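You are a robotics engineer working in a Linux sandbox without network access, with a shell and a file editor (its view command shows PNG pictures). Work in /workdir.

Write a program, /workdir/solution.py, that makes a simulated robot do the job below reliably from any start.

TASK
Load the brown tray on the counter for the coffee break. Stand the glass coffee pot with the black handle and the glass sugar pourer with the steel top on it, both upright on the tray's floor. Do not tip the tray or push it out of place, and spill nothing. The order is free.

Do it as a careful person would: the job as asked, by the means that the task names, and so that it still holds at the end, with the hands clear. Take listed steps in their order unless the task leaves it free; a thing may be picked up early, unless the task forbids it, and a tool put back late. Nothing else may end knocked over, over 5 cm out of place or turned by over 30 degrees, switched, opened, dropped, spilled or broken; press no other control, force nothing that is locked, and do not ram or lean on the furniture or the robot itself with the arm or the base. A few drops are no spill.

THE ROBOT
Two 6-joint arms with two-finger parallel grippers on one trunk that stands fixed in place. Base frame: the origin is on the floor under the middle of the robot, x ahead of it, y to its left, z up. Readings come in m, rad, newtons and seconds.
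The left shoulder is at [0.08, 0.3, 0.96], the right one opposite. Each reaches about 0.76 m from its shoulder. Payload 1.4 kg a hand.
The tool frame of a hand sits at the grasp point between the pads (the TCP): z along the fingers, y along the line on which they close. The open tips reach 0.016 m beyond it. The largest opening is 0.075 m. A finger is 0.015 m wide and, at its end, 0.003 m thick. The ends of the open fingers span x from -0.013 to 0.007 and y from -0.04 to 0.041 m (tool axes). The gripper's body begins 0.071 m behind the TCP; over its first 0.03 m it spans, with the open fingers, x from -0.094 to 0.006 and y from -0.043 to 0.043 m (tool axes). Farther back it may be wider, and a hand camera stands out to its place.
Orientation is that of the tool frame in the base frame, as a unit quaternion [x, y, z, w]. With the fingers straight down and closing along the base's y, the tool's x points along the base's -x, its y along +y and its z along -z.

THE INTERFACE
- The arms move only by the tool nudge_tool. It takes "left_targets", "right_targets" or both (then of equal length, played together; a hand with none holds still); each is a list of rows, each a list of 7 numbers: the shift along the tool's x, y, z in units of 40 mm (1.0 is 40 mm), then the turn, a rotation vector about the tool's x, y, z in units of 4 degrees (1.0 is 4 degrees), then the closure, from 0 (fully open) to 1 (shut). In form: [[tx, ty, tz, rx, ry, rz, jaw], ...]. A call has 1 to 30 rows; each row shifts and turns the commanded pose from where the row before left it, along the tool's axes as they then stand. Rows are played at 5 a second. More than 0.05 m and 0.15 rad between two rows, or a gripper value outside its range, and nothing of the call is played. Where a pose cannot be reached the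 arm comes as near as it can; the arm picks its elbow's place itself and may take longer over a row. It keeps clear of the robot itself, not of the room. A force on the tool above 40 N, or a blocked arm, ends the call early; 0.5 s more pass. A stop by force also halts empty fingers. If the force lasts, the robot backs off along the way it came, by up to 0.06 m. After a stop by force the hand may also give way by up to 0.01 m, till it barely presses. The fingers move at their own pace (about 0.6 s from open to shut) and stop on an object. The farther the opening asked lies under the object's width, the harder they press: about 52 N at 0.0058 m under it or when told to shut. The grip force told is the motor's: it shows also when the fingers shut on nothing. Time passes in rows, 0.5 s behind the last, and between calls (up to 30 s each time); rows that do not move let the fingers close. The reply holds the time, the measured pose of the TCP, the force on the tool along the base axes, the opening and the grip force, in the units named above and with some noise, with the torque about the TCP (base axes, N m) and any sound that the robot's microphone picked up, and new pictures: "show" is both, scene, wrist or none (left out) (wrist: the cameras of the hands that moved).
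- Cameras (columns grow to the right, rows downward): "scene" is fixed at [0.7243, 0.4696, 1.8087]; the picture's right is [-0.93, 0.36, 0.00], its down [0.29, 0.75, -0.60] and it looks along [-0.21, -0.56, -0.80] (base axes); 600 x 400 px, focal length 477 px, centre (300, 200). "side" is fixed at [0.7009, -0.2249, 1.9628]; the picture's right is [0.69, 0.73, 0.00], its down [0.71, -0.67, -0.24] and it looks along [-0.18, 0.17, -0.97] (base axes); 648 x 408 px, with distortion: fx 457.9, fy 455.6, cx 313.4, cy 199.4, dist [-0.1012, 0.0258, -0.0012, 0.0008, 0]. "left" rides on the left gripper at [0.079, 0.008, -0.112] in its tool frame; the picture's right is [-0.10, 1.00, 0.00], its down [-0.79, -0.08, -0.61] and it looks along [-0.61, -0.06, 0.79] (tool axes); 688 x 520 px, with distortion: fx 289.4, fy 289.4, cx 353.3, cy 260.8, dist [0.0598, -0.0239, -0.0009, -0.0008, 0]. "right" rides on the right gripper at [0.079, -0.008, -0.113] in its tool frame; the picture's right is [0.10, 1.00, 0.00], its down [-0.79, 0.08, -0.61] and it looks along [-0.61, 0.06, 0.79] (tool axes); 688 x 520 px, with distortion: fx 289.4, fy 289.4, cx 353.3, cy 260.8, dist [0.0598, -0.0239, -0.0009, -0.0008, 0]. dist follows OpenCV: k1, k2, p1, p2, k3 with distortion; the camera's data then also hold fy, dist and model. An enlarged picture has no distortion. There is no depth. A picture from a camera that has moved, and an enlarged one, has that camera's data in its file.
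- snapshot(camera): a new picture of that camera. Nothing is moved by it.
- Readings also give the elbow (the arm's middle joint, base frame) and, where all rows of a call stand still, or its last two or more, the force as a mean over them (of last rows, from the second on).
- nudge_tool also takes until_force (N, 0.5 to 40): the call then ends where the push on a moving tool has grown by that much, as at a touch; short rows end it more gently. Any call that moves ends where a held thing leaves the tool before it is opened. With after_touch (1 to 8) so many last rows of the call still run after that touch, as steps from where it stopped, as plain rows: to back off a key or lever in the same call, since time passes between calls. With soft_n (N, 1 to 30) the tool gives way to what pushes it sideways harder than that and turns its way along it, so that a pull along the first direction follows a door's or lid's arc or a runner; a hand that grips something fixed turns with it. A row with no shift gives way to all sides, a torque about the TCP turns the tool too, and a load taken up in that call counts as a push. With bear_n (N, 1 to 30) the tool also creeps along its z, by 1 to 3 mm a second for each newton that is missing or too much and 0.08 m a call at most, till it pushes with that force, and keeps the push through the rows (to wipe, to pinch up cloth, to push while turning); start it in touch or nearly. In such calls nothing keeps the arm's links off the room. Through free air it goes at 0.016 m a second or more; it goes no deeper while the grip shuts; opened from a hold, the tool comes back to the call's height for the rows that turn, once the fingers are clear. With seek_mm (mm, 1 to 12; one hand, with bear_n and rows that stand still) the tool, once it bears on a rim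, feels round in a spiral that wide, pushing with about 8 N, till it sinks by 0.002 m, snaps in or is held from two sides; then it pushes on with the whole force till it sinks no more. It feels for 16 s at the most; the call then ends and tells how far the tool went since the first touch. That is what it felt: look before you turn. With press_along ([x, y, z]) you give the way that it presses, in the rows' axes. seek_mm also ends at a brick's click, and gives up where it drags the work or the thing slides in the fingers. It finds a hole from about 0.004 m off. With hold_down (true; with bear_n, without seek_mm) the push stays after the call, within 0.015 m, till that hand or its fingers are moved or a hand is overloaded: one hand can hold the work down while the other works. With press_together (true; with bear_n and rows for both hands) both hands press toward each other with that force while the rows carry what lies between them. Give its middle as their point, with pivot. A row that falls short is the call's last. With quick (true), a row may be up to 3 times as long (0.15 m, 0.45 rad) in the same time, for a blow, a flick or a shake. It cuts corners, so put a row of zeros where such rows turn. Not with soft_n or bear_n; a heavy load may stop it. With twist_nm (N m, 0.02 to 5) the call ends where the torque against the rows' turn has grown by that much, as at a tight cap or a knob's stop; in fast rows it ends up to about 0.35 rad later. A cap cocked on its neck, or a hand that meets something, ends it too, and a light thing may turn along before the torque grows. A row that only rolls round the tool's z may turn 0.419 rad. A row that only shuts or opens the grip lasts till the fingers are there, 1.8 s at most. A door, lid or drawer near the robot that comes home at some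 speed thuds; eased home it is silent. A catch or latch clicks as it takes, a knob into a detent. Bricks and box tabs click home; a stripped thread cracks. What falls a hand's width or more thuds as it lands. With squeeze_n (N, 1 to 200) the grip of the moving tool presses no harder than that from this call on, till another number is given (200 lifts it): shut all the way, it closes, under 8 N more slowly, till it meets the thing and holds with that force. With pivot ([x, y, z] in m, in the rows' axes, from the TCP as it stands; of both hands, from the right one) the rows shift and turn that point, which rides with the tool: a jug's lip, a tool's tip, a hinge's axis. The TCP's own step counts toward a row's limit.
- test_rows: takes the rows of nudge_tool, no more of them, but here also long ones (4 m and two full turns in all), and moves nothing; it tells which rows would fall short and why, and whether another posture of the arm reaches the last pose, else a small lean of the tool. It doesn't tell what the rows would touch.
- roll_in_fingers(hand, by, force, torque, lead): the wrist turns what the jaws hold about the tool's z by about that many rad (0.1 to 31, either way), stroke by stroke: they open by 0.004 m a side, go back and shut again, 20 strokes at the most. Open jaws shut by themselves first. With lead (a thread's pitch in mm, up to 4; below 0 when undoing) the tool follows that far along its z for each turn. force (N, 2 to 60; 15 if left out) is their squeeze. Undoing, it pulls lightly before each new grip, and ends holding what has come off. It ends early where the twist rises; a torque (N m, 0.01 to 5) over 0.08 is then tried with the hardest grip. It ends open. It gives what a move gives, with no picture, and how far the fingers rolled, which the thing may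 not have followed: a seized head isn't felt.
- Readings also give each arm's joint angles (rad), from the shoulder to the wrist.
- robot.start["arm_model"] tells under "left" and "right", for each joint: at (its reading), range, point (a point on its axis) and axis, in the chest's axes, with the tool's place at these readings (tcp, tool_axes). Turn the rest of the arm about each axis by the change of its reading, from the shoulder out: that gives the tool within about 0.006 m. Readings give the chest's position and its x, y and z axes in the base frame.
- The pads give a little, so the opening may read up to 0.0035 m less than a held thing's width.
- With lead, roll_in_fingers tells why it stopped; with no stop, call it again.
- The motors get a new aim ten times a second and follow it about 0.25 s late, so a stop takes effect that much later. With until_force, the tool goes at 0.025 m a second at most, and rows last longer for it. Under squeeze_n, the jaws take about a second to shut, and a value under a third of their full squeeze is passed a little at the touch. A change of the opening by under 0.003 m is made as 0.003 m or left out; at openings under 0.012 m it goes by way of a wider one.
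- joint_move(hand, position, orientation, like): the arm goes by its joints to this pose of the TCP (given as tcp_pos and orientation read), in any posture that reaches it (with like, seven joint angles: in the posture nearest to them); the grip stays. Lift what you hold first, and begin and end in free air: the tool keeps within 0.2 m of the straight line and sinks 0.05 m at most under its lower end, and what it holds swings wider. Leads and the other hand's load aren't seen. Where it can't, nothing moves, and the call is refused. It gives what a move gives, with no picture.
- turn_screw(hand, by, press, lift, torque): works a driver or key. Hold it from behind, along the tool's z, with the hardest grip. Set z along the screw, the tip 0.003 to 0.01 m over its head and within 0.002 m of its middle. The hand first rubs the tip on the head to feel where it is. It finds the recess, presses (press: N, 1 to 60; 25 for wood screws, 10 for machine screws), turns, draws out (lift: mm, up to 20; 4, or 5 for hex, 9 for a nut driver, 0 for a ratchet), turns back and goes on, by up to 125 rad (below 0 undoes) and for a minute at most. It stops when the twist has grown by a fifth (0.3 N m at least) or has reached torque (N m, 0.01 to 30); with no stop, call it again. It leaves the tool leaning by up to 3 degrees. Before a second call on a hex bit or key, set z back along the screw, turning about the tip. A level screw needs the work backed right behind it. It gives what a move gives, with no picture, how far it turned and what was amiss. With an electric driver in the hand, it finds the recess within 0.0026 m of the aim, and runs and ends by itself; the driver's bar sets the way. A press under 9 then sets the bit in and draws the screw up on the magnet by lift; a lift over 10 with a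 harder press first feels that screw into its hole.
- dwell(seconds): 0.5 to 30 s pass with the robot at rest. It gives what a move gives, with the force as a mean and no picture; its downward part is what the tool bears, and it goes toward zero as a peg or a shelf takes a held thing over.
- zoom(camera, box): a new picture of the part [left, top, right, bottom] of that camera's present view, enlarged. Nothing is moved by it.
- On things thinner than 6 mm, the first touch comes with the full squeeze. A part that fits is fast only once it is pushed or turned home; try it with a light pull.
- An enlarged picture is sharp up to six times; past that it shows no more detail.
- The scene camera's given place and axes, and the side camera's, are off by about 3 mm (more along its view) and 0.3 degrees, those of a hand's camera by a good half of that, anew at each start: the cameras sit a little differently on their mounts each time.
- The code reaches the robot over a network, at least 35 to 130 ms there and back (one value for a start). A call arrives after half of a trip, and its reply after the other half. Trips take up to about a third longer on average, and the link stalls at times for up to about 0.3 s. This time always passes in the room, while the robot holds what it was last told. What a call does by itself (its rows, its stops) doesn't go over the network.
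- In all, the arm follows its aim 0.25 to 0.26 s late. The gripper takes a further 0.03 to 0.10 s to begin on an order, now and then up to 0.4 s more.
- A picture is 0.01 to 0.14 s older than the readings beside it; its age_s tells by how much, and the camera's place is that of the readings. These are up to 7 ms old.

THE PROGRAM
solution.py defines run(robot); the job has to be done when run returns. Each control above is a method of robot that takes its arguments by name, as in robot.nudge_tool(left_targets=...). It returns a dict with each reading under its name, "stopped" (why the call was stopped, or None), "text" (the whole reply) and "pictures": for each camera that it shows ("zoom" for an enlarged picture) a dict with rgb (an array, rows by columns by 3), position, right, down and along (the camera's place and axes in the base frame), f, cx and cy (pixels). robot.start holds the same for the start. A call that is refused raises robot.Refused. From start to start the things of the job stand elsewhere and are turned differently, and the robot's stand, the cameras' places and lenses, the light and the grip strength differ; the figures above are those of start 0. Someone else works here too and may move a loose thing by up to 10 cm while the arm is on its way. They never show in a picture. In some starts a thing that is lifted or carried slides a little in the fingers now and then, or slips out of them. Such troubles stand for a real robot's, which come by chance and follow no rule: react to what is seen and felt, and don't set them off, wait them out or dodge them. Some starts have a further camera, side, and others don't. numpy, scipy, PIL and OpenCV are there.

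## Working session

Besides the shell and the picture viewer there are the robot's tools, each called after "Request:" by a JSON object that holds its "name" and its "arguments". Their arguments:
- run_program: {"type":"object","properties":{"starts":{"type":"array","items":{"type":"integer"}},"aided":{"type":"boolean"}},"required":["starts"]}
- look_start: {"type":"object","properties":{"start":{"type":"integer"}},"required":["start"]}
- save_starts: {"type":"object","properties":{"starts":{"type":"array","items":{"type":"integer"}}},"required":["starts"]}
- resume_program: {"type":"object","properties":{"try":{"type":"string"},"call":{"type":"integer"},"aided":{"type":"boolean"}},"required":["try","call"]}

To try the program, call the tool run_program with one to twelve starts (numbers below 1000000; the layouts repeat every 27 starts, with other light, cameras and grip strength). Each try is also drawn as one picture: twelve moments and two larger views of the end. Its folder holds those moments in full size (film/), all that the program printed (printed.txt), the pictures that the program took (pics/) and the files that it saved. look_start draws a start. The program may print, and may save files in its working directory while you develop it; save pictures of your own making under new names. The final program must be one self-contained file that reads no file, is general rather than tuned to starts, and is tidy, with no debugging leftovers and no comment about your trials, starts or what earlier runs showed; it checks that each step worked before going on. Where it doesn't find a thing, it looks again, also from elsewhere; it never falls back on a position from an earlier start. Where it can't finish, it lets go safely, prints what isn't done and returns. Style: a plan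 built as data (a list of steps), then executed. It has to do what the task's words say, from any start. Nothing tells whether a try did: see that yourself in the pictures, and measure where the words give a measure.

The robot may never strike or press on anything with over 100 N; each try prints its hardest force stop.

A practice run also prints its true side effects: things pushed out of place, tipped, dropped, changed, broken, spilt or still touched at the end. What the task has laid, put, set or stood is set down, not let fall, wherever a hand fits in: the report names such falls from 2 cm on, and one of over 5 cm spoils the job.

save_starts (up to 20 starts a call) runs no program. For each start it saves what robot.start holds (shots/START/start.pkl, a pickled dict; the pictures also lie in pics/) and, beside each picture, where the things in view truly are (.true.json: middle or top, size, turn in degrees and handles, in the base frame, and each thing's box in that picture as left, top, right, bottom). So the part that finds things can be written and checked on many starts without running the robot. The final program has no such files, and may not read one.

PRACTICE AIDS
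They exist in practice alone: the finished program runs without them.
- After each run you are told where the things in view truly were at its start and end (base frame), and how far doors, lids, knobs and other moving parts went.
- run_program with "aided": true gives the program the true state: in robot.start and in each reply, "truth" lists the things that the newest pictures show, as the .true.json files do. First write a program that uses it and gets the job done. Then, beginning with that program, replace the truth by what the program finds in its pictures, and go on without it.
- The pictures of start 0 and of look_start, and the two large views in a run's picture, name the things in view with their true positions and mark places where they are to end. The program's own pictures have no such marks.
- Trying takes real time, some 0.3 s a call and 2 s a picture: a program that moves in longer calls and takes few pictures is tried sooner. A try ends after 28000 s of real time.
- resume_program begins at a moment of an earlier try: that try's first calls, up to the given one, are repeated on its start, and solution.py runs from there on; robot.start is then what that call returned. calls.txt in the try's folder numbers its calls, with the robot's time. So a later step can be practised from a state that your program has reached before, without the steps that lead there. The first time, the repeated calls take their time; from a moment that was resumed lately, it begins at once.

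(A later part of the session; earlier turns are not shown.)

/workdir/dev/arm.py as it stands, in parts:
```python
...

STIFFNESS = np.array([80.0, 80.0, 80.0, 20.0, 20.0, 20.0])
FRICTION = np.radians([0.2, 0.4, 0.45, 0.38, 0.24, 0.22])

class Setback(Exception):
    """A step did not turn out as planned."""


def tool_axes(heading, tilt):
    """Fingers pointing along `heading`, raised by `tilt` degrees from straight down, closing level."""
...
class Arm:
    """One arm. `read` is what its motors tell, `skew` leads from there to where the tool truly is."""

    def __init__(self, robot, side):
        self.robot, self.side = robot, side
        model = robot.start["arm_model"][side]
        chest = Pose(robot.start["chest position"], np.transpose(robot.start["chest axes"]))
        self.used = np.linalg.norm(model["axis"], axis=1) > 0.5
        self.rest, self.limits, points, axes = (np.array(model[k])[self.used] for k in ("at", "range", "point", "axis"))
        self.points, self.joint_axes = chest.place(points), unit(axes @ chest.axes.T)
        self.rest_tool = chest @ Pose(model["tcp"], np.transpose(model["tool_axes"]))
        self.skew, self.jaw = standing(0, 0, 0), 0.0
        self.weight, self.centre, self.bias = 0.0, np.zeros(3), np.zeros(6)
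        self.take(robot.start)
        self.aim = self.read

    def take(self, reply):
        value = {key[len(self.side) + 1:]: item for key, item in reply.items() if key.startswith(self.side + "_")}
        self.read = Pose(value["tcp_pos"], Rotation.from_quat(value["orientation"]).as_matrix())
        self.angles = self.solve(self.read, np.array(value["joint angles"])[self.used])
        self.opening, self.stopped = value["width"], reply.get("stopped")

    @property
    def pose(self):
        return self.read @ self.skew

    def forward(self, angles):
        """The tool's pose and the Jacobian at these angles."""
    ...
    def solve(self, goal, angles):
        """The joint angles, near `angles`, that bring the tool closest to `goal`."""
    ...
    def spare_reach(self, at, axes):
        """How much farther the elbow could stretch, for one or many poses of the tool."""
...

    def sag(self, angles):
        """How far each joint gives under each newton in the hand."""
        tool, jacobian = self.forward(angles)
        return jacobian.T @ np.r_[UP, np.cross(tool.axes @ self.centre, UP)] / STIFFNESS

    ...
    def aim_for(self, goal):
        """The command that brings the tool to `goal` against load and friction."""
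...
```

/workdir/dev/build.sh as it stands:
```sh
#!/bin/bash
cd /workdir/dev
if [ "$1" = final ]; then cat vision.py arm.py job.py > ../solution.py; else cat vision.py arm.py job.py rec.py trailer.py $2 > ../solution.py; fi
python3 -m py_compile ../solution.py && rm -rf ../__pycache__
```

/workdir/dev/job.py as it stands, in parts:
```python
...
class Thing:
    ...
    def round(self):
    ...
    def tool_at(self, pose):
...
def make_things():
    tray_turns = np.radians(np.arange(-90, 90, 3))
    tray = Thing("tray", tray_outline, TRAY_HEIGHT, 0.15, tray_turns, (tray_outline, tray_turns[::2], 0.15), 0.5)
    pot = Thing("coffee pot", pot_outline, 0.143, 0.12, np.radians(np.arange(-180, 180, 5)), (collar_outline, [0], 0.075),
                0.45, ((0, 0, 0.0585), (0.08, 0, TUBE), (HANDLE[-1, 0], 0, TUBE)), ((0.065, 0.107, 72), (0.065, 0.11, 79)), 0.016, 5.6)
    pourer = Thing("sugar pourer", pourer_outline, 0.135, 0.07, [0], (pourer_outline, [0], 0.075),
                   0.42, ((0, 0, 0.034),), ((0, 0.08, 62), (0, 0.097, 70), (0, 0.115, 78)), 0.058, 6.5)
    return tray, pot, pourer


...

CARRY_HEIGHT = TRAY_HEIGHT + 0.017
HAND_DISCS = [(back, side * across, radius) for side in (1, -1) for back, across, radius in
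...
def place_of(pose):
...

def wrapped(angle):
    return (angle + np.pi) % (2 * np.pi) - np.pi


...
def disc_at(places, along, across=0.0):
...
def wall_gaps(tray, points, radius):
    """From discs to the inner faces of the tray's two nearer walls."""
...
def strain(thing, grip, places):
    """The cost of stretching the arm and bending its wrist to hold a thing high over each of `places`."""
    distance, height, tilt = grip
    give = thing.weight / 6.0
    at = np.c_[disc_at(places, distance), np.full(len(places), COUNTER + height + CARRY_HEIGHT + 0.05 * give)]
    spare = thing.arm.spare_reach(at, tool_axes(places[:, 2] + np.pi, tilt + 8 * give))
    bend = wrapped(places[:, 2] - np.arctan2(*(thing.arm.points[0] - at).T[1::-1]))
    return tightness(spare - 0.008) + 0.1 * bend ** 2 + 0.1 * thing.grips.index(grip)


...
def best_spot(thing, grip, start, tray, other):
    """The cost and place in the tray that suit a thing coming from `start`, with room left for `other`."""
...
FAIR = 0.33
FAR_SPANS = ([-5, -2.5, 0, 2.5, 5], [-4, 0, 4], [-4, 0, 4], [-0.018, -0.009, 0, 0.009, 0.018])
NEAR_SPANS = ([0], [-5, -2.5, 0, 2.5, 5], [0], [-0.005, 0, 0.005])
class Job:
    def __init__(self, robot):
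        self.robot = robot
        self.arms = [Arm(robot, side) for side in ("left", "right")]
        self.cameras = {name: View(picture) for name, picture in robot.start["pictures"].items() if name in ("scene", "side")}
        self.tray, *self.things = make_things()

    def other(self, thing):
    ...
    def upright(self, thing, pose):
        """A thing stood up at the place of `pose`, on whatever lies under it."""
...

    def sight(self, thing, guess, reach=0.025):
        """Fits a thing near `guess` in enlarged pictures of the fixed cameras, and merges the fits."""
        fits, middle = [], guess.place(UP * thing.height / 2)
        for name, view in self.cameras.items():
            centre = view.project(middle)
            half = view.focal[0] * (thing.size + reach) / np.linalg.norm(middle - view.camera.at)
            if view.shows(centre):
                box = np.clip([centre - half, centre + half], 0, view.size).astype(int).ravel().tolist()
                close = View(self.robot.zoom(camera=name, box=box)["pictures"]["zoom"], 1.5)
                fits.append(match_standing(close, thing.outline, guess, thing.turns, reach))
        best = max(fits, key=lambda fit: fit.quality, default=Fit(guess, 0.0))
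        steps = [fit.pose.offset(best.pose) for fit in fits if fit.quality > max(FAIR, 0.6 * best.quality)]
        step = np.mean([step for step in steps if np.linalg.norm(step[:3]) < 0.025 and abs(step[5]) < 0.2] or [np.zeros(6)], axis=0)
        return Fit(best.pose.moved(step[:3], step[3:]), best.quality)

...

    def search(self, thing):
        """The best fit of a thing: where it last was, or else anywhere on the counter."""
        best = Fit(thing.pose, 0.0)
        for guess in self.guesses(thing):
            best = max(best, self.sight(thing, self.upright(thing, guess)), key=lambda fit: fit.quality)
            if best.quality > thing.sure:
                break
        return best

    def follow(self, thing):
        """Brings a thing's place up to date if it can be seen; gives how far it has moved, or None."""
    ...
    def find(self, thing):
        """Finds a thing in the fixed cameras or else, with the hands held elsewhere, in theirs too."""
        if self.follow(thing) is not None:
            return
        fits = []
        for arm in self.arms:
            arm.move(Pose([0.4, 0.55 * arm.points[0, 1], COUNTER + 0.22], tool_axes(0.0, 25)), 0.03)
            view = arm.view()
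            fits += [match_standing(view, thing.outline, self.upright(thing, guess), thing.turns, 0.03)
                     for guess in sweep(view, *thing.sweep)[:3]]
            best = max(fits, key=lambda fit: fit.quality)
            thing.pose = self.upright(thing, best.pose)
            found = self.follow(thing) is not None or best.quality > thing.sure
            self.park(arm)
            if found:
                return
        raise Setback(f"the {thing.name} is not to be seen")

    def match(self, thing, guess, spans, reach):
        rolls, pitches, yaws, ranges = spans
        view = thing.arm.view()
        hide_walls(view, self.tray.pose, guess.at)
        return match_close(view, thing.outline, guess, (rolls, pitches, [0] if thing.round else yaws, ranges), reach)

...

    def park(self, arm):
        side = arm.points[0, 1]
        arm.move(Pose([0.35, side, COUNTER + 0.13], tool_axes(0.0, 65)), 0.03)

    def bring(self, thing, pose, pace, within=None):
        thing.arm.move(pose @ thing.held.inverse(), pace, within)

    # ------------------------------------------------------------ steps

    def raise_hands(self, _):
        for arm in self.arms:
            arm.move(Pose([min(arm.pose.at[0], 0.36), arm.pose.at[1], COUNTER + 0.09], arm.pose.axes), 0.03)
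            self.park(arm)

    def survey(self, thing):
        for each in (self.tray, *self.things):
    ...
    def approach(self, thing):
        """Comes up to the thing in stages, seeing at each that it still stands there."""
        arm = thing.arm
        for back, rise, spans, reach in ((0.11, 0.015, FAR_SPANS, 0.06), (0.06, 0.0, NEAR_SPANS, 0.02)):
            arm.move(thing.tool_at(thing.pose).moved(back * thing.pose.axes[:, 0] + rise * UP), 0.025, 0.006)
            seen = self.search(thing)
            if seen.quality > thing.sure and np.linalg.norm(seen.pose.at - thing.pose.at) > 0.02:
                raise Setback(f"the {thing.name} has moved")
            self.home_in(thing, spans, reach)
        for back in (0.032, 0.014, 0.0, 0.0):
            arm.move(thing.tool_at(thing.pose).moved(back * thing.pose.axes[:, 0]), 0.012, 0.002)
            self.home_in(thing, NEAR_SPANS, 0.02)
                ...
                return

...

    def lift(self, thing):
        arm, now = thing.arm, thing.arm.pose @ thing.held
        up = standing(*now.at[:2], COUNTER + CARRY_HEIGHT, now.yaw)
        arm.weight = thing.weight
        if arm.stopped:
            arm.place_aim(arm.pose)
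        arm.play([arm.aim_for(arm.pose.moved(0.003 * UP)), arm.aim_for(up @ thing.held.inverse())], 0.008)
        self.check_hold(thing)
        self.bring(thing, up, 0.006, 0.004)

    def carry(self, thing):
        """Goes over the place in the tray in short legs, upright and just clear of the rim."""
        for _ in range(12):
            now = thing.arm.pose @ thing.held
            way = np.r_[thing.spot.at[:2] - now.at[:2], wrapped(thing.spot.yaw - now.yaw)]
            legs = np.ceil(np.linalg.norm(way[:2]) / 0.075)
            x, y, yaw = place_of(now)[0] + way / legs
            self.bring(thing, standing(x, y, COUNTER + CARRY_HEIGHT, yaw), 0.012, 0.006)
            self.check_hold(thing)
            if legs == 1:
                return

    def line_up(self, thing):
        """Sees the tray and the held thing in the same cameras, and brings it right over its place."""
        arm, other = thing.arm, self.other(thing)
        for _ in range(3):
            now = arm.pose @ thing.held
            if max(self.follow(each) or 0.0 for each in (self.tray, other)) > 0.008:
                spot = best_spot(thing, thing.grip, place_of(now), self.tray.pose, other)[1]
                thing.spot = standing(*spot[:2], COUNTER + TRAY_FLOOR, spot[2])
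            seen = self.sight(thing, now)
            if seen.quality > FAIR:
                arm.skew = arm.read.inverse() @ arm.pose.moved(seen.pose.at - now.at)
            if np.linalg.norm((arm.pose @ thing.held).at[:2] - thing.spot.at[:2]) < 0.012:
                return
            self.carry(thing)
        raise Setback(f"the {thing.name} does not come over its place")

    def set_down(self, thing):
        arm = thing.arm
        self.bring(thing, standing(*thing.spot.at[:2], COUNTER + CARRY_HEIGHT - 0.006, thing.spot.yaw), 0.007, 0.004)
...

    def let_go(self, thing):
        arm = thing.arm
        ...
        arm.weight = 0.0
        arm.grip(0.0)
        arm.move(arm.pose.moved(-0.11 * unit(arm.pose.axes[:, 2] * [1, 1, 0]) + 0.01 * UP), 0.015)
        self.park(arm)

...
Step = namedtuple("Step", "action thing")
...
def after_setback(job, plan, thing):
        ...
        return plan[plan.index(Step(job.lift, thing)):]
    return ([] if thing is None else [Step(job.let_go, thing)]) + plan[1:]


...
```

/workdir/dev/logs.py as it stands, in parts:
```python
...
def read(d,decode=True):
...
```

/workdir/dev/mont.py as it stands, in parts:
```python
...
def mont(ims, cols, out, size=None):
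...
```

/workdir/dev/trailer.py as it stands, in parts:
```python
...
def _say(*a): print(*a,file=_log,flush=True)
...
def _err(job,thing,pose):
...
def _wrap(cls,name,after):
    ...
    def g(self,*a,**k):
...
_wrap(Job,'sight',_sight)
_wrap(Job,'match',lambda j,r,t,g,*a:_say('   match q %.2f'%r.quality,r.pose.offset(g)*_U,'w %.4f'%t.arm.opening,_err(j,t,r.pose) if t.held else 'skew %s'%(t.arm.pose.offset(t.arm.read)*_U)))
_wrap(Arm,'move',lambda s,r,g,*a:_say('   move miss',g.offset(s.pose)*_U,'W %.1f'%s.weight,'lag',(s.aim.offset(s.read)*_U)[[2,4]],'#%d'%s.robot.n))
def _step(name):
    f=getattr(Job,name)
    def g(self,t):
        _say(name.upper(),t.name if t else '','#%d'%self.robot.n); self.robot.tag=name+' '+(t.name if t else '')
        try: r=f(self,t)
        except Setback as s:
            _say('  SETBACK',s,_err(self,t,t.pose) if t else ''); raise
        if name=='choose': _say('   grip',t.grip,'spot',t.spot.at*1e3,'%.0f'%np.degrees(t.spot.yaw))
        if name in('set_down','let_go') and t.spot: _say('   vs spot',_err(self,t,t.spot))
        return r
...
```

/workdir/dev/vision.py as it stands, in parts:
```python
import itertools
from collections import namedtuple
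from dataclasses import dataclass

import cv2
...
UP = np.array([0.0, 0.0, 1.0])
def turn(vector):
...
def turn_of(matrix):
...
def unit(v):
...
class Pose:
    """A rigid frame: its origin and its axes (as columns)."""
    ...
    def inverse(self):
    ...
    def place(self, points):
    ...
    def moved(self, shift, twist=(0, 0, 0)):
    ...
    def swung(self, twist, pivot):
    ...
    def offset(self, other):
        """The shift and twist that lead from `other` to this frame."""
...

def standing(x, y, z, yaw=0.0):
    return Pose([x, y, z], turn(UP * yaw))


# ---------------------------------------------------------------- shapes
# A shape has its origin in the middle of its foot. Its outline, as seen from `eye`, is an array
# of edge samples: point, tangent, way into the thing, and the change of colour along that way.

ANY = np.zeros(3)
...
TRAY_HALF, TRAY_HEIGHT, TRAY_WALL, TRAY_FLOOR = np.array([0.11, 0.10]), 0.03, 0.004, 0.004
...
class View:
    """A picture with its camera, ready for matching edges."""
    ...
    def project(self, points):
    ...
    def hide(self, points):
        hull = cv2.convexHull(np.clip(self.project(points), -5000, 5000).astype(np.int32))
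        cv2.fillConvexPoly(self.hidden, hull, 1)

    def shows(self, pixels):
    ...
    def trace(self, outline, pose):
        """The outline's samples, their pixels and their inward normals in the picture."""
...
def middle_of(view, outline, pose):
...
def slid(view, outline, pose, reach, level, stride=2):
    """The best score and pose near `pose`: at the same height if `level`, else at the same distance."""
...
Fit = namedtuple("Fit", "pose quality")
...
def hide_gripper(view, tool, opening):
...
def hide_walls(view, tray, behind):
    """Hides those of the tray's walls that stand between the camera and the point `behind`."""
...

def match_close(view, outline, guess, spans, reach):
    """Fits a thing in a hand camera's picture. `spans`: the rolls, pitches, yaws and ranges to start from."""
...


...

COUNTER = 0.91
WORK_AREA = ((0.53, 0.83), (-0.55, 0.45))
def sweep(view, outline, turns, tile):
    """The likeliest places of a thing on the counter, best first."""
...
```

View /workdir/view/p.png

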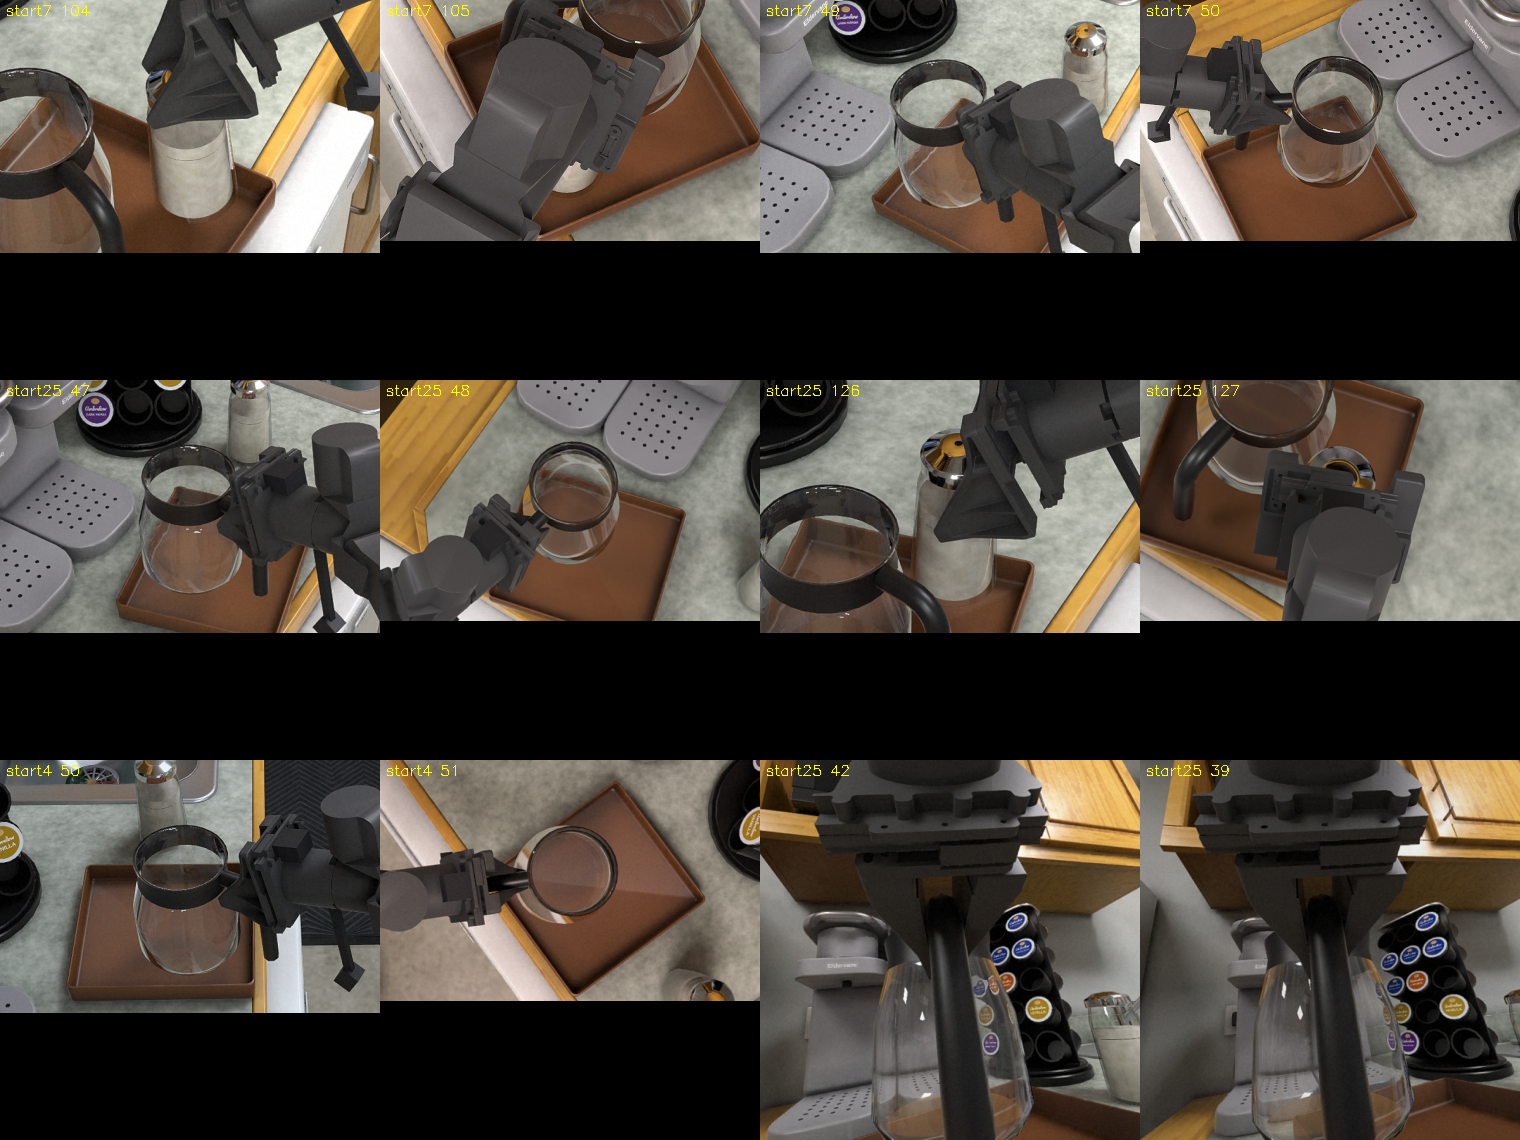

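```bash
cd /workdir/dev && mkdir -p v2 && cp vision.py arm.py job.py trailer.py v2/ && python3 - <<'E'
import re
s=open('vision.py').read()
s=s.replace("import itertools\nfrom collections import namedtuple\n","import itertools\nfrom collections import namedtuple\nfrom contextlib import suppress\n")
s=s.replace("np.clip(self.project(points), -5000, 5000)","np.clip(self.project(points), -20000, 20000)")
s=s.replace('''def standing(x, y, z, yaw=0.0):
    return Pose([x, y, z], turn(UP * yaw))
''','''def standing(x, y, z, yaw=0.0):
    return Pose([x, y, z], turn(UP * yaw))


def extent(offset, lever):
    """The size of a shift and twist, the twist taken at the end of `lever`."""
    return max(np.linalg.norm(offset[:3]), lever * np.linalg.norm(offset[3:]))
''')
a=s.index("def match_close("); b=s.index("COUNTER = 0.91")
s=s[:a]+'''def best_of(fits):
    return max(fits, key=lambda fit: fit.quality)


def match_close(view, outline, guess, spans, reach):
    """Fits a thing in a hand camera's picture. `spans`: the rolls, pitches, yaws and ranges to start from."""
    middle = guess.place(UP * 0.07)
    ahead = unit(middle - view.camera.at)
    across = unit(np.cross(UP, ahead))
    starts = [slid(view, outline, guess.swung(np.radians(roll * ahead + pitch * across + yaw * UP), middle)
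                   .moved(ahead * farther), reach, False)
              for roll, pitch, yaw, farther in itertools.product(*spans)]
    starts.sort(key=lambda start: -start[0])
    leeway = [0.03, 0.03, 0.03, 0.08, 0.08, 0.1]
    return best_of(refine(view, outline, pose, guess, leeway, (6, 5, 4, 3, 2, 2)) for _, pose in starts[:6])


def match_standing(view, outline, guess, turns, reach):
    """Fits an upright thing, as high as `guess`, in a picture taken from afar. In doubt it is not turned."""
    starts = sorted((slid(view, outline, guess.moved(0, UP * yaw), reach, True) for yaw in turns), key=lambda start: -start[0])
    starts = [slid(view, outline, guess, reach, True), *starts[:3]]
    unturned, *others = (refine(view, outline, pose, pose, [0.02] * 5 + [0.1]) for _, pose in starts)
    pose, quality = best_of([unturned, *(fit for fit in others if fit.quality > unturned.quality + 0.03)])
    ray = middle_of(view, outline, pose) - view.camera.at
    in_view = view.shows(view.trace(outline, pose)[1]).mean()
    return Fit(pose.moved(ray * (guess.at[2] - pose.at[2]) / ray[2]), quality * min(1.0, 2 * in_view))


def merged(fits, eyes, guess, leeway):
    """The pose within `leeway` of `guess` that best suits the fits, each seen from its own eye."""
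    stiffness, pull = np.diag(np.power(leeway, -2.0)), np.zeros(3)
    for fit, eye in zip(fits, eyes):
        ray = unit(fit.pose.at + 0.1 * UP - eye)
        across = (np.eye(3) - np.outer(ray, ray)) * (fit.quality / 0.0012) ** 2
        stiffness, pull = stiffness + across, pull + across @ (fit.pose.at - guess.at)
    twist = np.mean([fit.pose.offset(fits[0].pose)[3:] for fit in fits], axis=0)
    return Pose(guess.at + np.linalg.solve(stiffness, pull), turn(twist) @ fits[0].pose.axes)


'''+s[b:]
open('vision.py','w').write(s)

s=open('arm.py').read()
a=s.index("STIFFNESS ="); b=s.index("class Setback")
s=s[:a]+'''STIFFNESS = np.array([80.0, 80.0, 80.0, 10.0, 10.0, 10.0])        # of the joints, N m / rad
FRICTION = np.radians([0.18, 0.0, 0.0, 0.0, 0.25, 0.24])          # how far a turning joint trails
LEVER_FRICTION = np.radians([0.0, 1.8, 1.65, 4.8, 0.0, 0.0])      # and more, for each metre that the hand stands out
FLEX = 0.0009                                                     # what the links give unseen, m / N
HAND_CENTRE = np.array([0.0, 0.0, -0.11])
WRIST = np.array([[-0.044, 0, -0.11], [-0.08, 0, -0.17], [-0.044, 0, -0.24]])
BALL = 0.05 * unit(np.array(list(itertools.product((-1, 0, 1), repeat=3))))


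'''+s[b:]
s=s.replace('''    """One arm. `read` is what its motors tell, `skew` leads from there to where the tool truly is."""''',
'''    """One arm. `aim` is its command, `read` what its motors tell; `skew` leads from there to where the tool truly is."""''')
s=s.replace('''        self.take(robot.start)
        self.aim = self.read
''','''        self.aim = None
        self.take(robot.start)
''')
s=s.replace('''        self.opening, self.stopped = value["width"], reply.get("stopped")

    @property
    def pose(self):
        return self.read @ self.skew
''','''        self.opening, self.elbow = value["width"], np.array(value["elbow"])

    @property
    def pose(self):
        return (self.read @ self.skew).moved(-FLEX * self.weight * UP)

    @pose.setter
    def pose(self, seen):
        self.skew = self.read.inverse() @ seen.moved(FLEX * self.weight * UP)
''')
a=s.index("    def sag(self")
s=s[:a]+'''    def levers(self, angles, point):
        """The lever that a weight at this point of the tool has on each joint."""
        tool, jacobian = self.forward(angles)
        return jacobian.T @ np.r_[UP, np.cross(tool.axes @ point, UP)]

    def sag(self, angles):
        """How far each joint gives under each newton in the hand."""
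        return self.levers(angles, self.centre) / STIFFNESS

    def aim_at(self, angles, turning):
        """The command that holds these angles against the load, and against friction where joints are `turning`."""
        friction = FRICTION + LEVER_FRICTION * np.abs(self.levers(angles, HAND_CENTRE))
        return self.forward(angles + self.weight * self.sag(angles) + self.bias + friction * np.tanh(turning / 0.003))[0]

    def anchor(self):
        """Sets the command to where the tool is, if it is not known: at the start, and after a stop."""
        if self.aim is None:
            self.aim, like = self.read, np.zeros(len(self.used))
            like[self.used] = self.angles
            with suppress(self.robot.Refused):
                self.take(self.robot.joint_move(hand=self.side, position=self.aim.at.tolist(), like=like.tolist(),
                                                orientation=Rotation.from_matrix(self.aim.axes).as_quat().tolist()))

    def rows_through(self, aims, pace):
        """Rows that lead the command through `aims`, by at most `pace` each, easing in and out."""
        knots = [self.aim, *aims]
        legs = [b.offset(a) for a, b in zip(knots, knots[1:])]
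        run = np.r_[0, np.cumsum([extent(leg, 0.35) + 1e-6 for leg in legs])]
        count = int(np.ceil(1.3 * run[-1] / pace))
        share = np.arange(1, count + 1) / count
        rows = []
        for at in run[-1] * (share - 0.3 * np.sin(2 * np.pi * share) / (2 * np.pi)):
            index = min(np.searchsorted(run, at), len(legs)) - 1
            step = legs[index] * (at - run[index]) / (run[index + 1] - run[index])
            aim = knots[index].moved(step[:3], step[3:])
            local = self.aim.inverse() @ aim
            rows.append([*(local.at / 0.04).tolist(), *(np.degrees(turn_of(local.axes)) / 4).tolist(), self.jaw])
            self.aim = aim
        return rows

    def rest(self, count):
        return [[0.0] * 6 + [self.jaw]] * count

    def play(self, rows):
        aim, self.aim = self.aim, None
        for first in range(0, len(rows), 30):
            reply = self.robot.nudge_tool(**{self.side + "_targets": rows[first:first + 30]})
            self.take(reply)
            if reply["stopped"]:
                raise Setback(reply["stopped"])
        self.aim = aim

    def move(self, goal, pace, unload=False):
        """Goes straight to `goal` and relaxes there; with `unload`, hands the weight over to what lies beneath."""
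        self.anchor()
        start, path = self.read, [self.angles]
        way = (goal.moved(FLEX * self.weight * UP) @ self.skew.inverse()).offset(start)
        for share in np.linspace(0, 1, 2 + int(extent(way, 0.35) / 0.03))[1:]:
            path.append(self.solve(start.moved(share * way[:3], share * way[3:]), path[-1]))
        aims = [self.aim_at(angles, turning) for angles, turning in zip(path, np.gradient(path, axis=0))]
        rows = self.rows_through(aims, pace) + self.rest(2)
        self.weight *= not unload
        self.play(rows + self.rows_through([self.aim_at(path[-1], 0)], 0.012))
        if not unload:
            self.learn(path[-1] - self.angles)

    def learn(self, short):
        """Takes what the joints fell short by as a hint at the load, unless something has held them up."""
        if np.abs(short).max() < 0.025:
            sag = self.sag(self.angles)
            more = 0.6 * short @ sag / (sag @ sag) if self.weight else 0.0
            self.weight += more
            self.bias = np.clip(self.bias + 0.4 * (short - more * sag), -0.008, 0.008)

    def reach(self, goal, pace, within):
        for _ in range(3):
            self.move(goal, pace)
            if extent(goal.offset(self.pose), 0.15) < within:
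                return

    def grip(self, jaw):
        self.anchor()
        self.jaw = jaw
        self.play(self.rest(3))

    def view(self):
        view = View(self.robot.snapshot(camera=self.side)["pictures"][self.side], 1.2)
        hide_gripper(view, self.read, self.opening)
        view.camera = self.pose @ self.read.inverse() @ view.camera
        return view

    def hide_in(self, view):
        """Masks the hand and forearm in a fixed camera's picture."""
        hide_gripper(view, self.pose, self.opening)
        wrist = self.pose.place(WRIST)
        for centres in (wrist, np.array([wrist[-1], self.elbow])):
            view.hide((centres[:, None] + BALL).reshape(-1, 3))
'''
open('arm.py','w').write(s)

s=open('job.py').read()
s=s.replace("0.016, 5.6)","0.016, 3.3)").replace("((0, 0.08, 62), (0, 0.097, 70), (0, 0.115, 78)), 0.058, 6.5)","((0, 0.06, 57), (0, 0.077, 64), (0, 0.095, 71), (0, 0.113, 78)), 0.058, 4.25)")
s=s.replace("CARRY_HEIGHT = TRAY_HEIGHT + 0.017","CARRY_HEIGHT = TRAY_HEIGHT + 0.014")
s=s.replace('''    give = thing.weight / 6.0
    at = np.c_[disc_at(places, distance), np.full(len(places), COUNTER + height + CARRY_HEIGHT + 0.05 * give)]
    spare = thing.arm.spare_reach(at, tool_axes(places[:, 2] + np.pi, tilt + 8 * give))
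''','''    at = np.c_[disc_at(places, distance), np.full(len(places), COUNTER + height + CARRY_HEIGHT + 0.052)]
    spare = thing.arm.spare_reach(at, tool_axes(places[:, 2] + np.pi, tilt + 8))
''')
s=s.replace('''        self.tray, *self.things = make_things()
''','''        self.drifts = {name: np.zeros(3) for name in self.cameras}
        self.tray, *self.things = make_things()
''')
a=s.index("    def sight("); b=s.index("    def search(")
s=s[:a]+'''    def fixed_view(self, name, picture, blur):
        view = View(picture, blur)
        view.camera = view.camera.moved(self.drifts[name])
        for arm in self.arms:
            arm.hide_in(view)
        return view

    def sight(self, thing, guess):
        """Fits a thing near `guess` in enlarged pictures of the fixed cameras, and merges the fits."""
        turns, reach, leeway = ([0], 0.018, [0.006, 0.006, 0.004]) if thing.in_hand else (thing.turns, 0.025, [1, 1, 1e-4])
        fits, middle = {}, guess.place(UP * thing.height / 2)
        for name, view in self.cameras.items():
            centre = view.project(middle)
            half = view.focal[0] * (thing.size + reach) / np.linalg.norm(middle - view.camera.at)
            if view.shows(centre):
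                box = np.clip([centre - half, centre + half], 0, view.size).astype(int).ravel().tolist()
                close = self.fixed_view(name, self.robot.zoom(camera=name, box=box)["pictures"]["zoom"], 1.5)
                fits[name] = match_standing(close, thing.outline, guess, turns, reach)
        best = best_of([Fit(guess, 0.0), *fits.values()])
        if best.quality < FAIR:
            return best
        fits = {name: fit for name, fit in fits.items()
                if fit.quality > max(FAIR, 0.6 * best.quality) and extent(fit.pose.offset(best.pose), 0.12) < 0.025}
        pose = merged(list(fits.values()), [self.cameras[name].camera.at for name in fits], guess, leeway)
        if thing is self.tray and thing.pose is None:
            self.drifts.update({name: pose.at - fit.pose.at for name, fit in fits.items()})
        return Fit(pose, best.quality)

    def guesses(self, thing):
        if thing.pose is not None:
            yield thing.pose
        for name in self.cameras:
            view = self.fixed_view(name, self.robot.snapshot(camera=name)["pictures"][name], 1.0)
            yield from sweep(view, *thing.sweep)[:3]

'''+s[b:]
s=s.replace("best = max(best, self.sight(thing, self.upright(thing, guess)), key=lambda fit: fit.quality)","best = best_of([best, self.sight(thing, self.upright(thing, guess))])")
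s=s.replace("best = max(fits, key=lambda fit: fit.quality)\n            thing.pose = self.upright","best = best_of(fits)\n            thing.pose = self.upright")
a=s.index("    def match(self"); b=s.index("    # ------------------------------------------------------------ steps")
s=s[:a]+'''    def hand_view(self, thing, guess):
        view = thing.arm.view()
        hide_walls(view, self.tray.pose, guess.at)
        return view

    def match(self, thing, view, guess, spans, reach):
        rolls, pitches, yaws, ranges = spans
        return match_close(view, thing.outline, guess, (rolls, pitches, [0] if thing.round else yaws, ranges), reach)

    def home_in(self, thing, spans, reach):
        """Sees with the hand's camera where the tool truly is beside the thing."""
        arm, fit = thing.arm, self.match(thing, self.hand_view(thing, thing.pose), thing.pose, spans, reach)
        tool = thing.pose @ fit.pose.inverse() @ arm.pose
        if fit.quality < 0.4 or np.linalg.norm(tool.at - arm.pose.at) > reach:
            raise Setback(f"the hand does not see the {thing.name} where it was")
        arm.pose = tool

    def check_hold(self, thing):
        """Makes sure that the thing is in the fingers, and sees how it sits there; gives its pose."""
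        if not thing.in_hand:
            raise Setback(f"the {thing.name} is not in the fingers")
        arm, guess = thing.arm, thing.arm.pose @ thing.held
        view = self.hand_view(thing, guess)
        fit = refine(view, thing.outline, guess, guess, [0.003] * 3 + [0.02] * 3, (6, 5, 4, 3, 2, 2))
        for spans, reach in ((NEAR_SPANS, 0.02), (FAR_SPANS, 0.06)):
            if fit.quality < 0.5:
                slipped = self.match(thing, view, guess, spans, reach)
                fit = slipped if slipped.quality > fit.quality + 0.08 else fit
        if fit.quality > FAIR:
            thing.held = arm.pose.inverse() @ fit.pose
        arm.centre = thing.held.place(UP * thing.height / 2)
        return arm.pose @ thing.held

    # ------------------------------------------------------------ moving

    def park(self, arm):
        arm.move(Pose([0.35, arm.points[0, 1], COUNTER + 0.13], tool_axes(0.0, 65)), 0.03)

    def bring(self, thing, pose, pace, within):
        """Brings the held thing to `pose`, seeing after each move how it sits in the fingers."""
        for _ in range(3):
            thing.arm.move(pose @ thing.held.inverse(), pace)
            miss = extent(pose.offset(self.check_hold(thing)) * [1, 1, 0.7, 1, 1, not thing.round], 0.1)
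            if miss < within:
                return
        if miss > 0.012:
            raise Setback(f"the {thing.name} does not get where it should")

'''+s[b:]
s=s.replace("arm.move(thing.tool_at(thing.pose).moved(back * thing.pose.axes[:, 0] + rise * UP), 0.025, 0.006)","arm.reach(thing.tool_at(thing.pose).moved(back * thing.pose.axes[:, 0] + rise * UP), 0.025, 0.006)")
s=s.replace("arm.move(thing.tool_at(thing.pose).moved(back * thing.pose.axes[:, 0]), 0.012, 0.002)","arm.reach(thing.tool_at(thing.pose).moved(back * thing.pose.axes[:, 0]), 0.012, 0.0025)")
a=s.index("    def lift(self"); b=s.index("    def let_go(")
s=s[:a]+'''    def lift(self, thing):
        now = self.check_hold(thing)
        thing.arm.weight = thing.weight
        self.bring(thing, aloft(*place_of(now)[0]), 0.008, 0.005)

    def carry(self, thing):
        """Goes up to the tray, sees that the thing still hangs clear of the rim, and crosses it."""
        start = place_of(thing.arm.pose @ thing.held)[0]
        way = np.r_[thing.spot.at[:2] - start[:2], wrapped(thing.spot.yaw - start[2])]
        places = start + np.linspace(0, 1, 50)[:, None] * way
        outside = np.linalg.norm(np.minimum(wall_gaps(self.tray.pose, places[:, :2], -TRAY_WALL), 0), axis=1)
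        last_clear = places[max(np.argmax(outside < thing.radius + 0.012) - 1, 0)]
        if np.linalg.norm(last_clear[:2] - start[:2]) > 0.03:
            self.bring(thing, aloft(*last_clear), 0.014, 0.006)
        self.bring(thing, aloft(*places[-1]), 0.014, 0.007)

    def line_up(self, thing):
        """Sees the tray and the held thing in the same cameras, and brings it right over its place."""
        arm, other = thing.arm, self.other(thing)
        for _ in range(3):
            now = arm.pose @ thing.held
            if max(self.follow(each) or 0.0 for each in (self.tray, other)) > 0.006:
                spot = best_spot(thing, thing.grip, place_of(now), self.tray.pose, other)[1]
                thing.spot = standing(*spot[:2], COUNTER + TRAY_FLOOR, spot[2])
            seen = self.sight(thing, now)
            if seen.quality > FAIR:
                arm.pose = arm.pose.moved(seen.pose.at - now.at)
            if np.linalg.norm((arm.pose @ thing.held).at[:2] - thing.spot.at[:2]) < 0.016:
                return
            self.carry(thing)
        raise Setback(f"the {thing.name} does not come over its place")

    def set_down(self, thing):
        """Lowers the thing straight onto its place; a next try, if one is needed, keeps farther from the walls."""
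        spot = thing.spot
        thing.spot = spot.moved(0.004 * unit((self.tray.pose.at - spot.at) * [1, 1, 0]))
        self.bring(thing, aloft(*place_of(spot)[0]).moved(-0.004 * UP), 0.007, 0.003)
        self.bring(thing, spot.moved(0.012 * UP), 0.007, 0.005)
        thing.arm.move(spot.moved(-0.002 * UP) @ thing.held.inverse(), 0.006, unload=True)
        now = self.check_hold(thing)
        if now.at[2] - spot.at[2] > 0.014 or now.lean > np.radians(7):
            raise Setback(f"the {thing.name} does not stand flat")

'''+s[b:]
s=s.replace('''        arm.move(arm.pose.moved(-0.11 * unit(arm.pose.axes[:, 2] * [1, 1, 0]) + 0.01 * UP), 0.015)
''','''        if arm.pose.at[0] > 0.4:
            arm.move(arm.pose.moved(-0.11 * unit(arm.pose.axes[:, 2] * [1, 1, 0]) + 0.01 * UP), 0.015)
''')
s=s.replace('''def wrapped(angle):''','''def aloft(x, y, yaw):
    return standing(x, y, COUNTER + CARRY_HEIGHT, yaw)


def wrapped(angle):''')
s=s.replace('''            arm.move(Pose([min(arm.pose.at[0], 0.36), arm.pose.at[1], COUNTER + 0.09], arm.pose.axes), 0.03)
''','''            if arm.pose.at[2] < COUNTER + 0.06:
                arm.move(Pose([min(arm.pose.at[0], 0.36), arm.pose.at[1], COUNTER + 0.09], arm.pose.axes), 0.03)
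''')
s=s.replace("return ([] if thing is None else [Step(job.let_go, thing)]) + plan[1:]","return plan if thing is None else [Step(job.let_go, thing)] + plan[1:]")
open('job.py','w').write(s)

s=open('trailer.py').read()
a=s.index("_wrap(Job,'match'"); b=s.index("def _step(")
s=s[:a]+'''_mc=match_close; _rf=refine; _hq=[]
def match_close(*a):
    r=_mc(*a); _hq.append(round(float(r.quality),2)); return r
def refine(*a):
    r=_rf(*a)
    if a[4][0]==0.003: _hq.append('L%.2f'%r.quality)
    return r
def _home(j,r,t,*a):
    _say('   home',_hq,'skew',t.arm.pose.offset(t.arm.read)*_U); _hq.clear()
_wrap(Job,'home_in',_home)
_H={}
def _hold(j,r,t):
    d=(t.arm.pose@t.held).offset(t.arm.pose@_H.get(t.name,t.held))*_U; _H[t.name]=t.held
    _say('   hold',*_hq,'d',d[:5],'w %.4f'%t.arm.opening,_err(j,t,r)); _hq.clear()
_wrap(Job,'check_hold',_hold)
_wrap(Arm,'move',lambda s,r,g,*a:_say('   move miss',g.offset(s.pose)*_U,'W %.2f'%s.weight,'#%d'%s.robot.n))
'''+s[b:]
s=s.replace('''        try: r=f(self,t)
        except Setback as s:
            _say('  SETBACK',s,''','''        sp=t.spot if t else None
        if name=='grasp': _H.pop(t.name,None)
        try: r=f(self,t)
        except Setback as s:
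            _say('  SETBACK',s,_hq,''')
s=s.replace('''        if name in('set_down','let_go') and t.spot: _say('   vs spot',_err(self,t,t.spot))''','''        if name=='set_down':
            _say('   vs spot',_err(self,t,sp),'tray',_err(self,self.tray,self.tray.pose)[:22])''')
open('trailer.py','w').write(s)
E
./build.sh dev && sed -n 1,30p t5.py
```

```text
import sys,glob,time,pickle,json
exec(''.join(open('/workdir/dev/'+f).read() for f in ('vision.py','arm.py','job.py')))
sys.path.insert(0,'/workdir/dev'); from mont import mont
def true_pose(o):
    y=np.radians(o['yaw']); c=np.array(o['centre'])
    if o['name']=='glass carafe': c=c-.03*radial(np.array(y))
    return standing(c[0],c[1],o['foot_top_z'][0],y)
class R: pass
ims=[]
for s in (0,1,4,5,7,10,14,19,24,25):
    r=R(); r.start=pickle.load(open(f'/workdir/shots/{s}/start.pkl','rb')); T={}
    for f in glob.glob(f'/workdir/shots/{s}/pics/*.true.json'):
        j=json.load(open(f)); j=j if isinstance(j,list) else j.get('things',j.get('truth'))
        for o in j: T[o['name']]=o
    job=Job(r); pot,pourer=job.things; pot.arm,pourer.arm=job.arms
    for t,n in ((job.tray,'fruit tray'),(pot,'glass carafe'),(pourer,'sugar pourer')): t.pose=true_pose(T[n])
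    im=np.full((200,330,3),255,np.uint8); P=lambda p:(int(165-(p[1]-job.tray.pose.at[1])*500),int(80-(p[0]-job.tray.pose.at[0])*500))
    cv2.polylines(im,[np.array([P(job.tray.pose.place([a*.106,b*.096,0])) for a,b in ((1,1),(1,-1),(-1,-1),(-1,1))])],True,(0,60,120),1,16)
    t0=time.time(); txt=''
    for t,c in ((pot,(0,0,0)),(pourer,(200,0,0))):
        job.choose(t)
        for p in (t.pose,t.spot):
            for a,_,rad in t.discs: cv2.circle(im,P(p.place([a,0,0])),int(rad*500),c,1,16)
        for a,b,rad in HAND_DISCS: cv2.circle(im,P(t.spot.place([a+t.grip[0],b,0])),int(rad*500),(200,200,200),1,16)
        tool=t.tool_at(t.spot.moved(UP*.04)); t.arm.weight=t.weight; t.arm.centre=(tool.inverse()@t.spot.moved(UP*.04)).place(UP*.07); a=t.arm.aim_for(tool)
        txt+=' | %s wall %.0f head %.0f spare %.0f elbow %.2f'%(t.grip,1e3*wall_gaps(job.tray.pose,t.spot.at[:2],t.radius).min(),np.degrees(wrapped(t.spot.yaw+np.pi)),1e3*t.arm.spare_reach(a.at,a.axes),t.arm.solve(a,t.arm.angles)[2])
        t.pose=t.spot; t.loaded=True
    print(s,txt,'gap %.0f'%(1e3*(np.linalg.norm(pot.pose.at-pourer.pose.at)-.0925)),'%.1fs'%(time.time()-t0))
    cv2.putText(im,str(s),(5,15),0,.5,(0,0,255)); ims.append(im)
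mont(ims,5,'/workdir/view/plan.png')
```

```bash
cd /workdir/dev && python3 - <<'E'
s=open('t5.py').read()
s=s.replace("a=t.arm.aim_for(tool)","a=t.arm.aim_at(t.arm.solve(tool,t.arm.angles),np.array([0,-1,-1,-1,0,0]))")
s=s.replace("for s in (0,1,4,5,7,10,14,19,24,25):","for s in range(27):").replace("mont(ims,5,","mont(ims,6,")
s=s.replace("' | %s wall %.0f head %.0f spare %.0f elbow %.2f'%(t.grip,","' | %s wall %.0f head %.0f spare %.0f'%(t.grip[1:],").replace(",t.arm.solve(a,t.arm.angles)[2])",")")
open('t5.py','w').write(s)
E
python3 t5.py
```

```text
0  | (0.107, 72) wall 13 head -12 spare 16 | (0.06, 57) wall 16 head 31 spare 38 gap 19 0.5s
1  | (0.107, 72) wall 16 head -38 spare 69 | (0.077, 64) wall 13 head 25 spare 117 gap 20 1.2s
2  | (0.107, 72) wall 16 head -13 spare 65 | (0.06, 57) wall 16 head 23 spare 111 gap 18 1.1s
3  | (0.107, 72) wall 16 head -30 spare 80 | (0.06, 57) wall 16 head 25 spare 73 gap 16 0.9s
4  | (0.11, 79) wall 10 head -27 spare 10 | (0.06, 57) wall 13 head 8 spare 110 gap 12 0.4s
5  | (0.107, 72) wall 16 head -28 spare 57 | (0.06, 57) wall 16 head 20 spare 118 gap 18 1.1s
6  | (0.107, 72) wall 13 head -28 spare 67 | (0.06, 57) wall 16 head 25 spare 51 gap 18 0.7s
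7  | (0.107, 72) wall 16 head -25 spare 105 | (0.06, 57) wall 16 head 31 spare 64 gap 18 0.9s
8  | (0.107, 72) wall 16 head -15 spare 73 | (0.06, 57) wall 16 head 26 spare 73 gap 16 1.0s
9  | (0.107, 72) wall 16 head -20 spare 83 | (0.06, 57) wall 16 head 28 spare 69 gap 18 0.9s
10  | (0.107, 72) wall 16 head -14 spare 54 | (0.06, 57) wall 16 head 21 spare 117 gap 18 1.2s
11  | (0.107, 72) wall 16 head -21 spare 83 | (0.06, 57) wall 16 head 27 spare 77 gap 18 1.0s
12  | (0.107, 72) wall 16 head -13 spare 90 | (0.06, 57) wall 16 head 28 spare 74 gap 18 1.0s
13  | (0.107, 72) wall 16 head -11 spare 64 | (0.06, 57) wall 16 head 24 spare 91 gap 18 1.1s
14  | (0.107, 72) wall 13 head -20 spare 127 | (0.06, 57) wall 16 head 31 spare 80 gap 18 1.0s
15  | (0.107, 72) wall 13 head -24 spare 42 | (0.06, 57) wall 16 head 21 spare 56 gap 18 0.8s
16  | (0.107, 72) wall 16 head -22 spare 77 | (0.06, 57) wall 16 head 26 spare 76 gap 18 1.0s
17  | (0.107, 72) wall 13 head -21 spare 70 | (0.06, 57) wall 16 head 25 spare 51 gap 18 0.8s
18  | (0.107, 72) wall 13 head -26 spare 74 | (0.06, 57) wall 16 head 15 spare 95 gap 18 1.1s
19  | (0.107, 72) wall 16 head -7 spare 93 | (0.06, 57) wall 16 head 34 spare 52 gap 16 1.0s
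20  | (0.107, 72) wall 16 head -30 spare 80 | (0.06, 57) wall 16 head 25 spare 74 gap 16 0.9s
21  | (0.107, 72) wall 16 head -13 spare 62 | (0.06, 57) wall 16 head 22 spare 106 gap 18 1.2s
22  | (0.107, 72) wall 16 head -9 spare 83 | (0.06, 57) wall 16 head 26 spare 87 gap 18 1.1s
23  | (0.107, 72) wall 16 head -24 spare 47 | (0.06, 57) wall 16 head 22 spare 80 gap 18 1.0s
24  | (0.107, 72) wall 16 head -32 spare 58 | (0.06, 57) wall 16 head 23 spare 91 gap 18 1.2s
25  | (0.107, 72) wall 13 head -11 spare 56 | (0.077, 64) wall 16 head 29 spare 86 gap 18 1.1s
26  | (0.107, 72) wall 16 head -17 spare 70 | (0.06, 57) wall 16 head 25 spare 85 gap 18 1.1s
```

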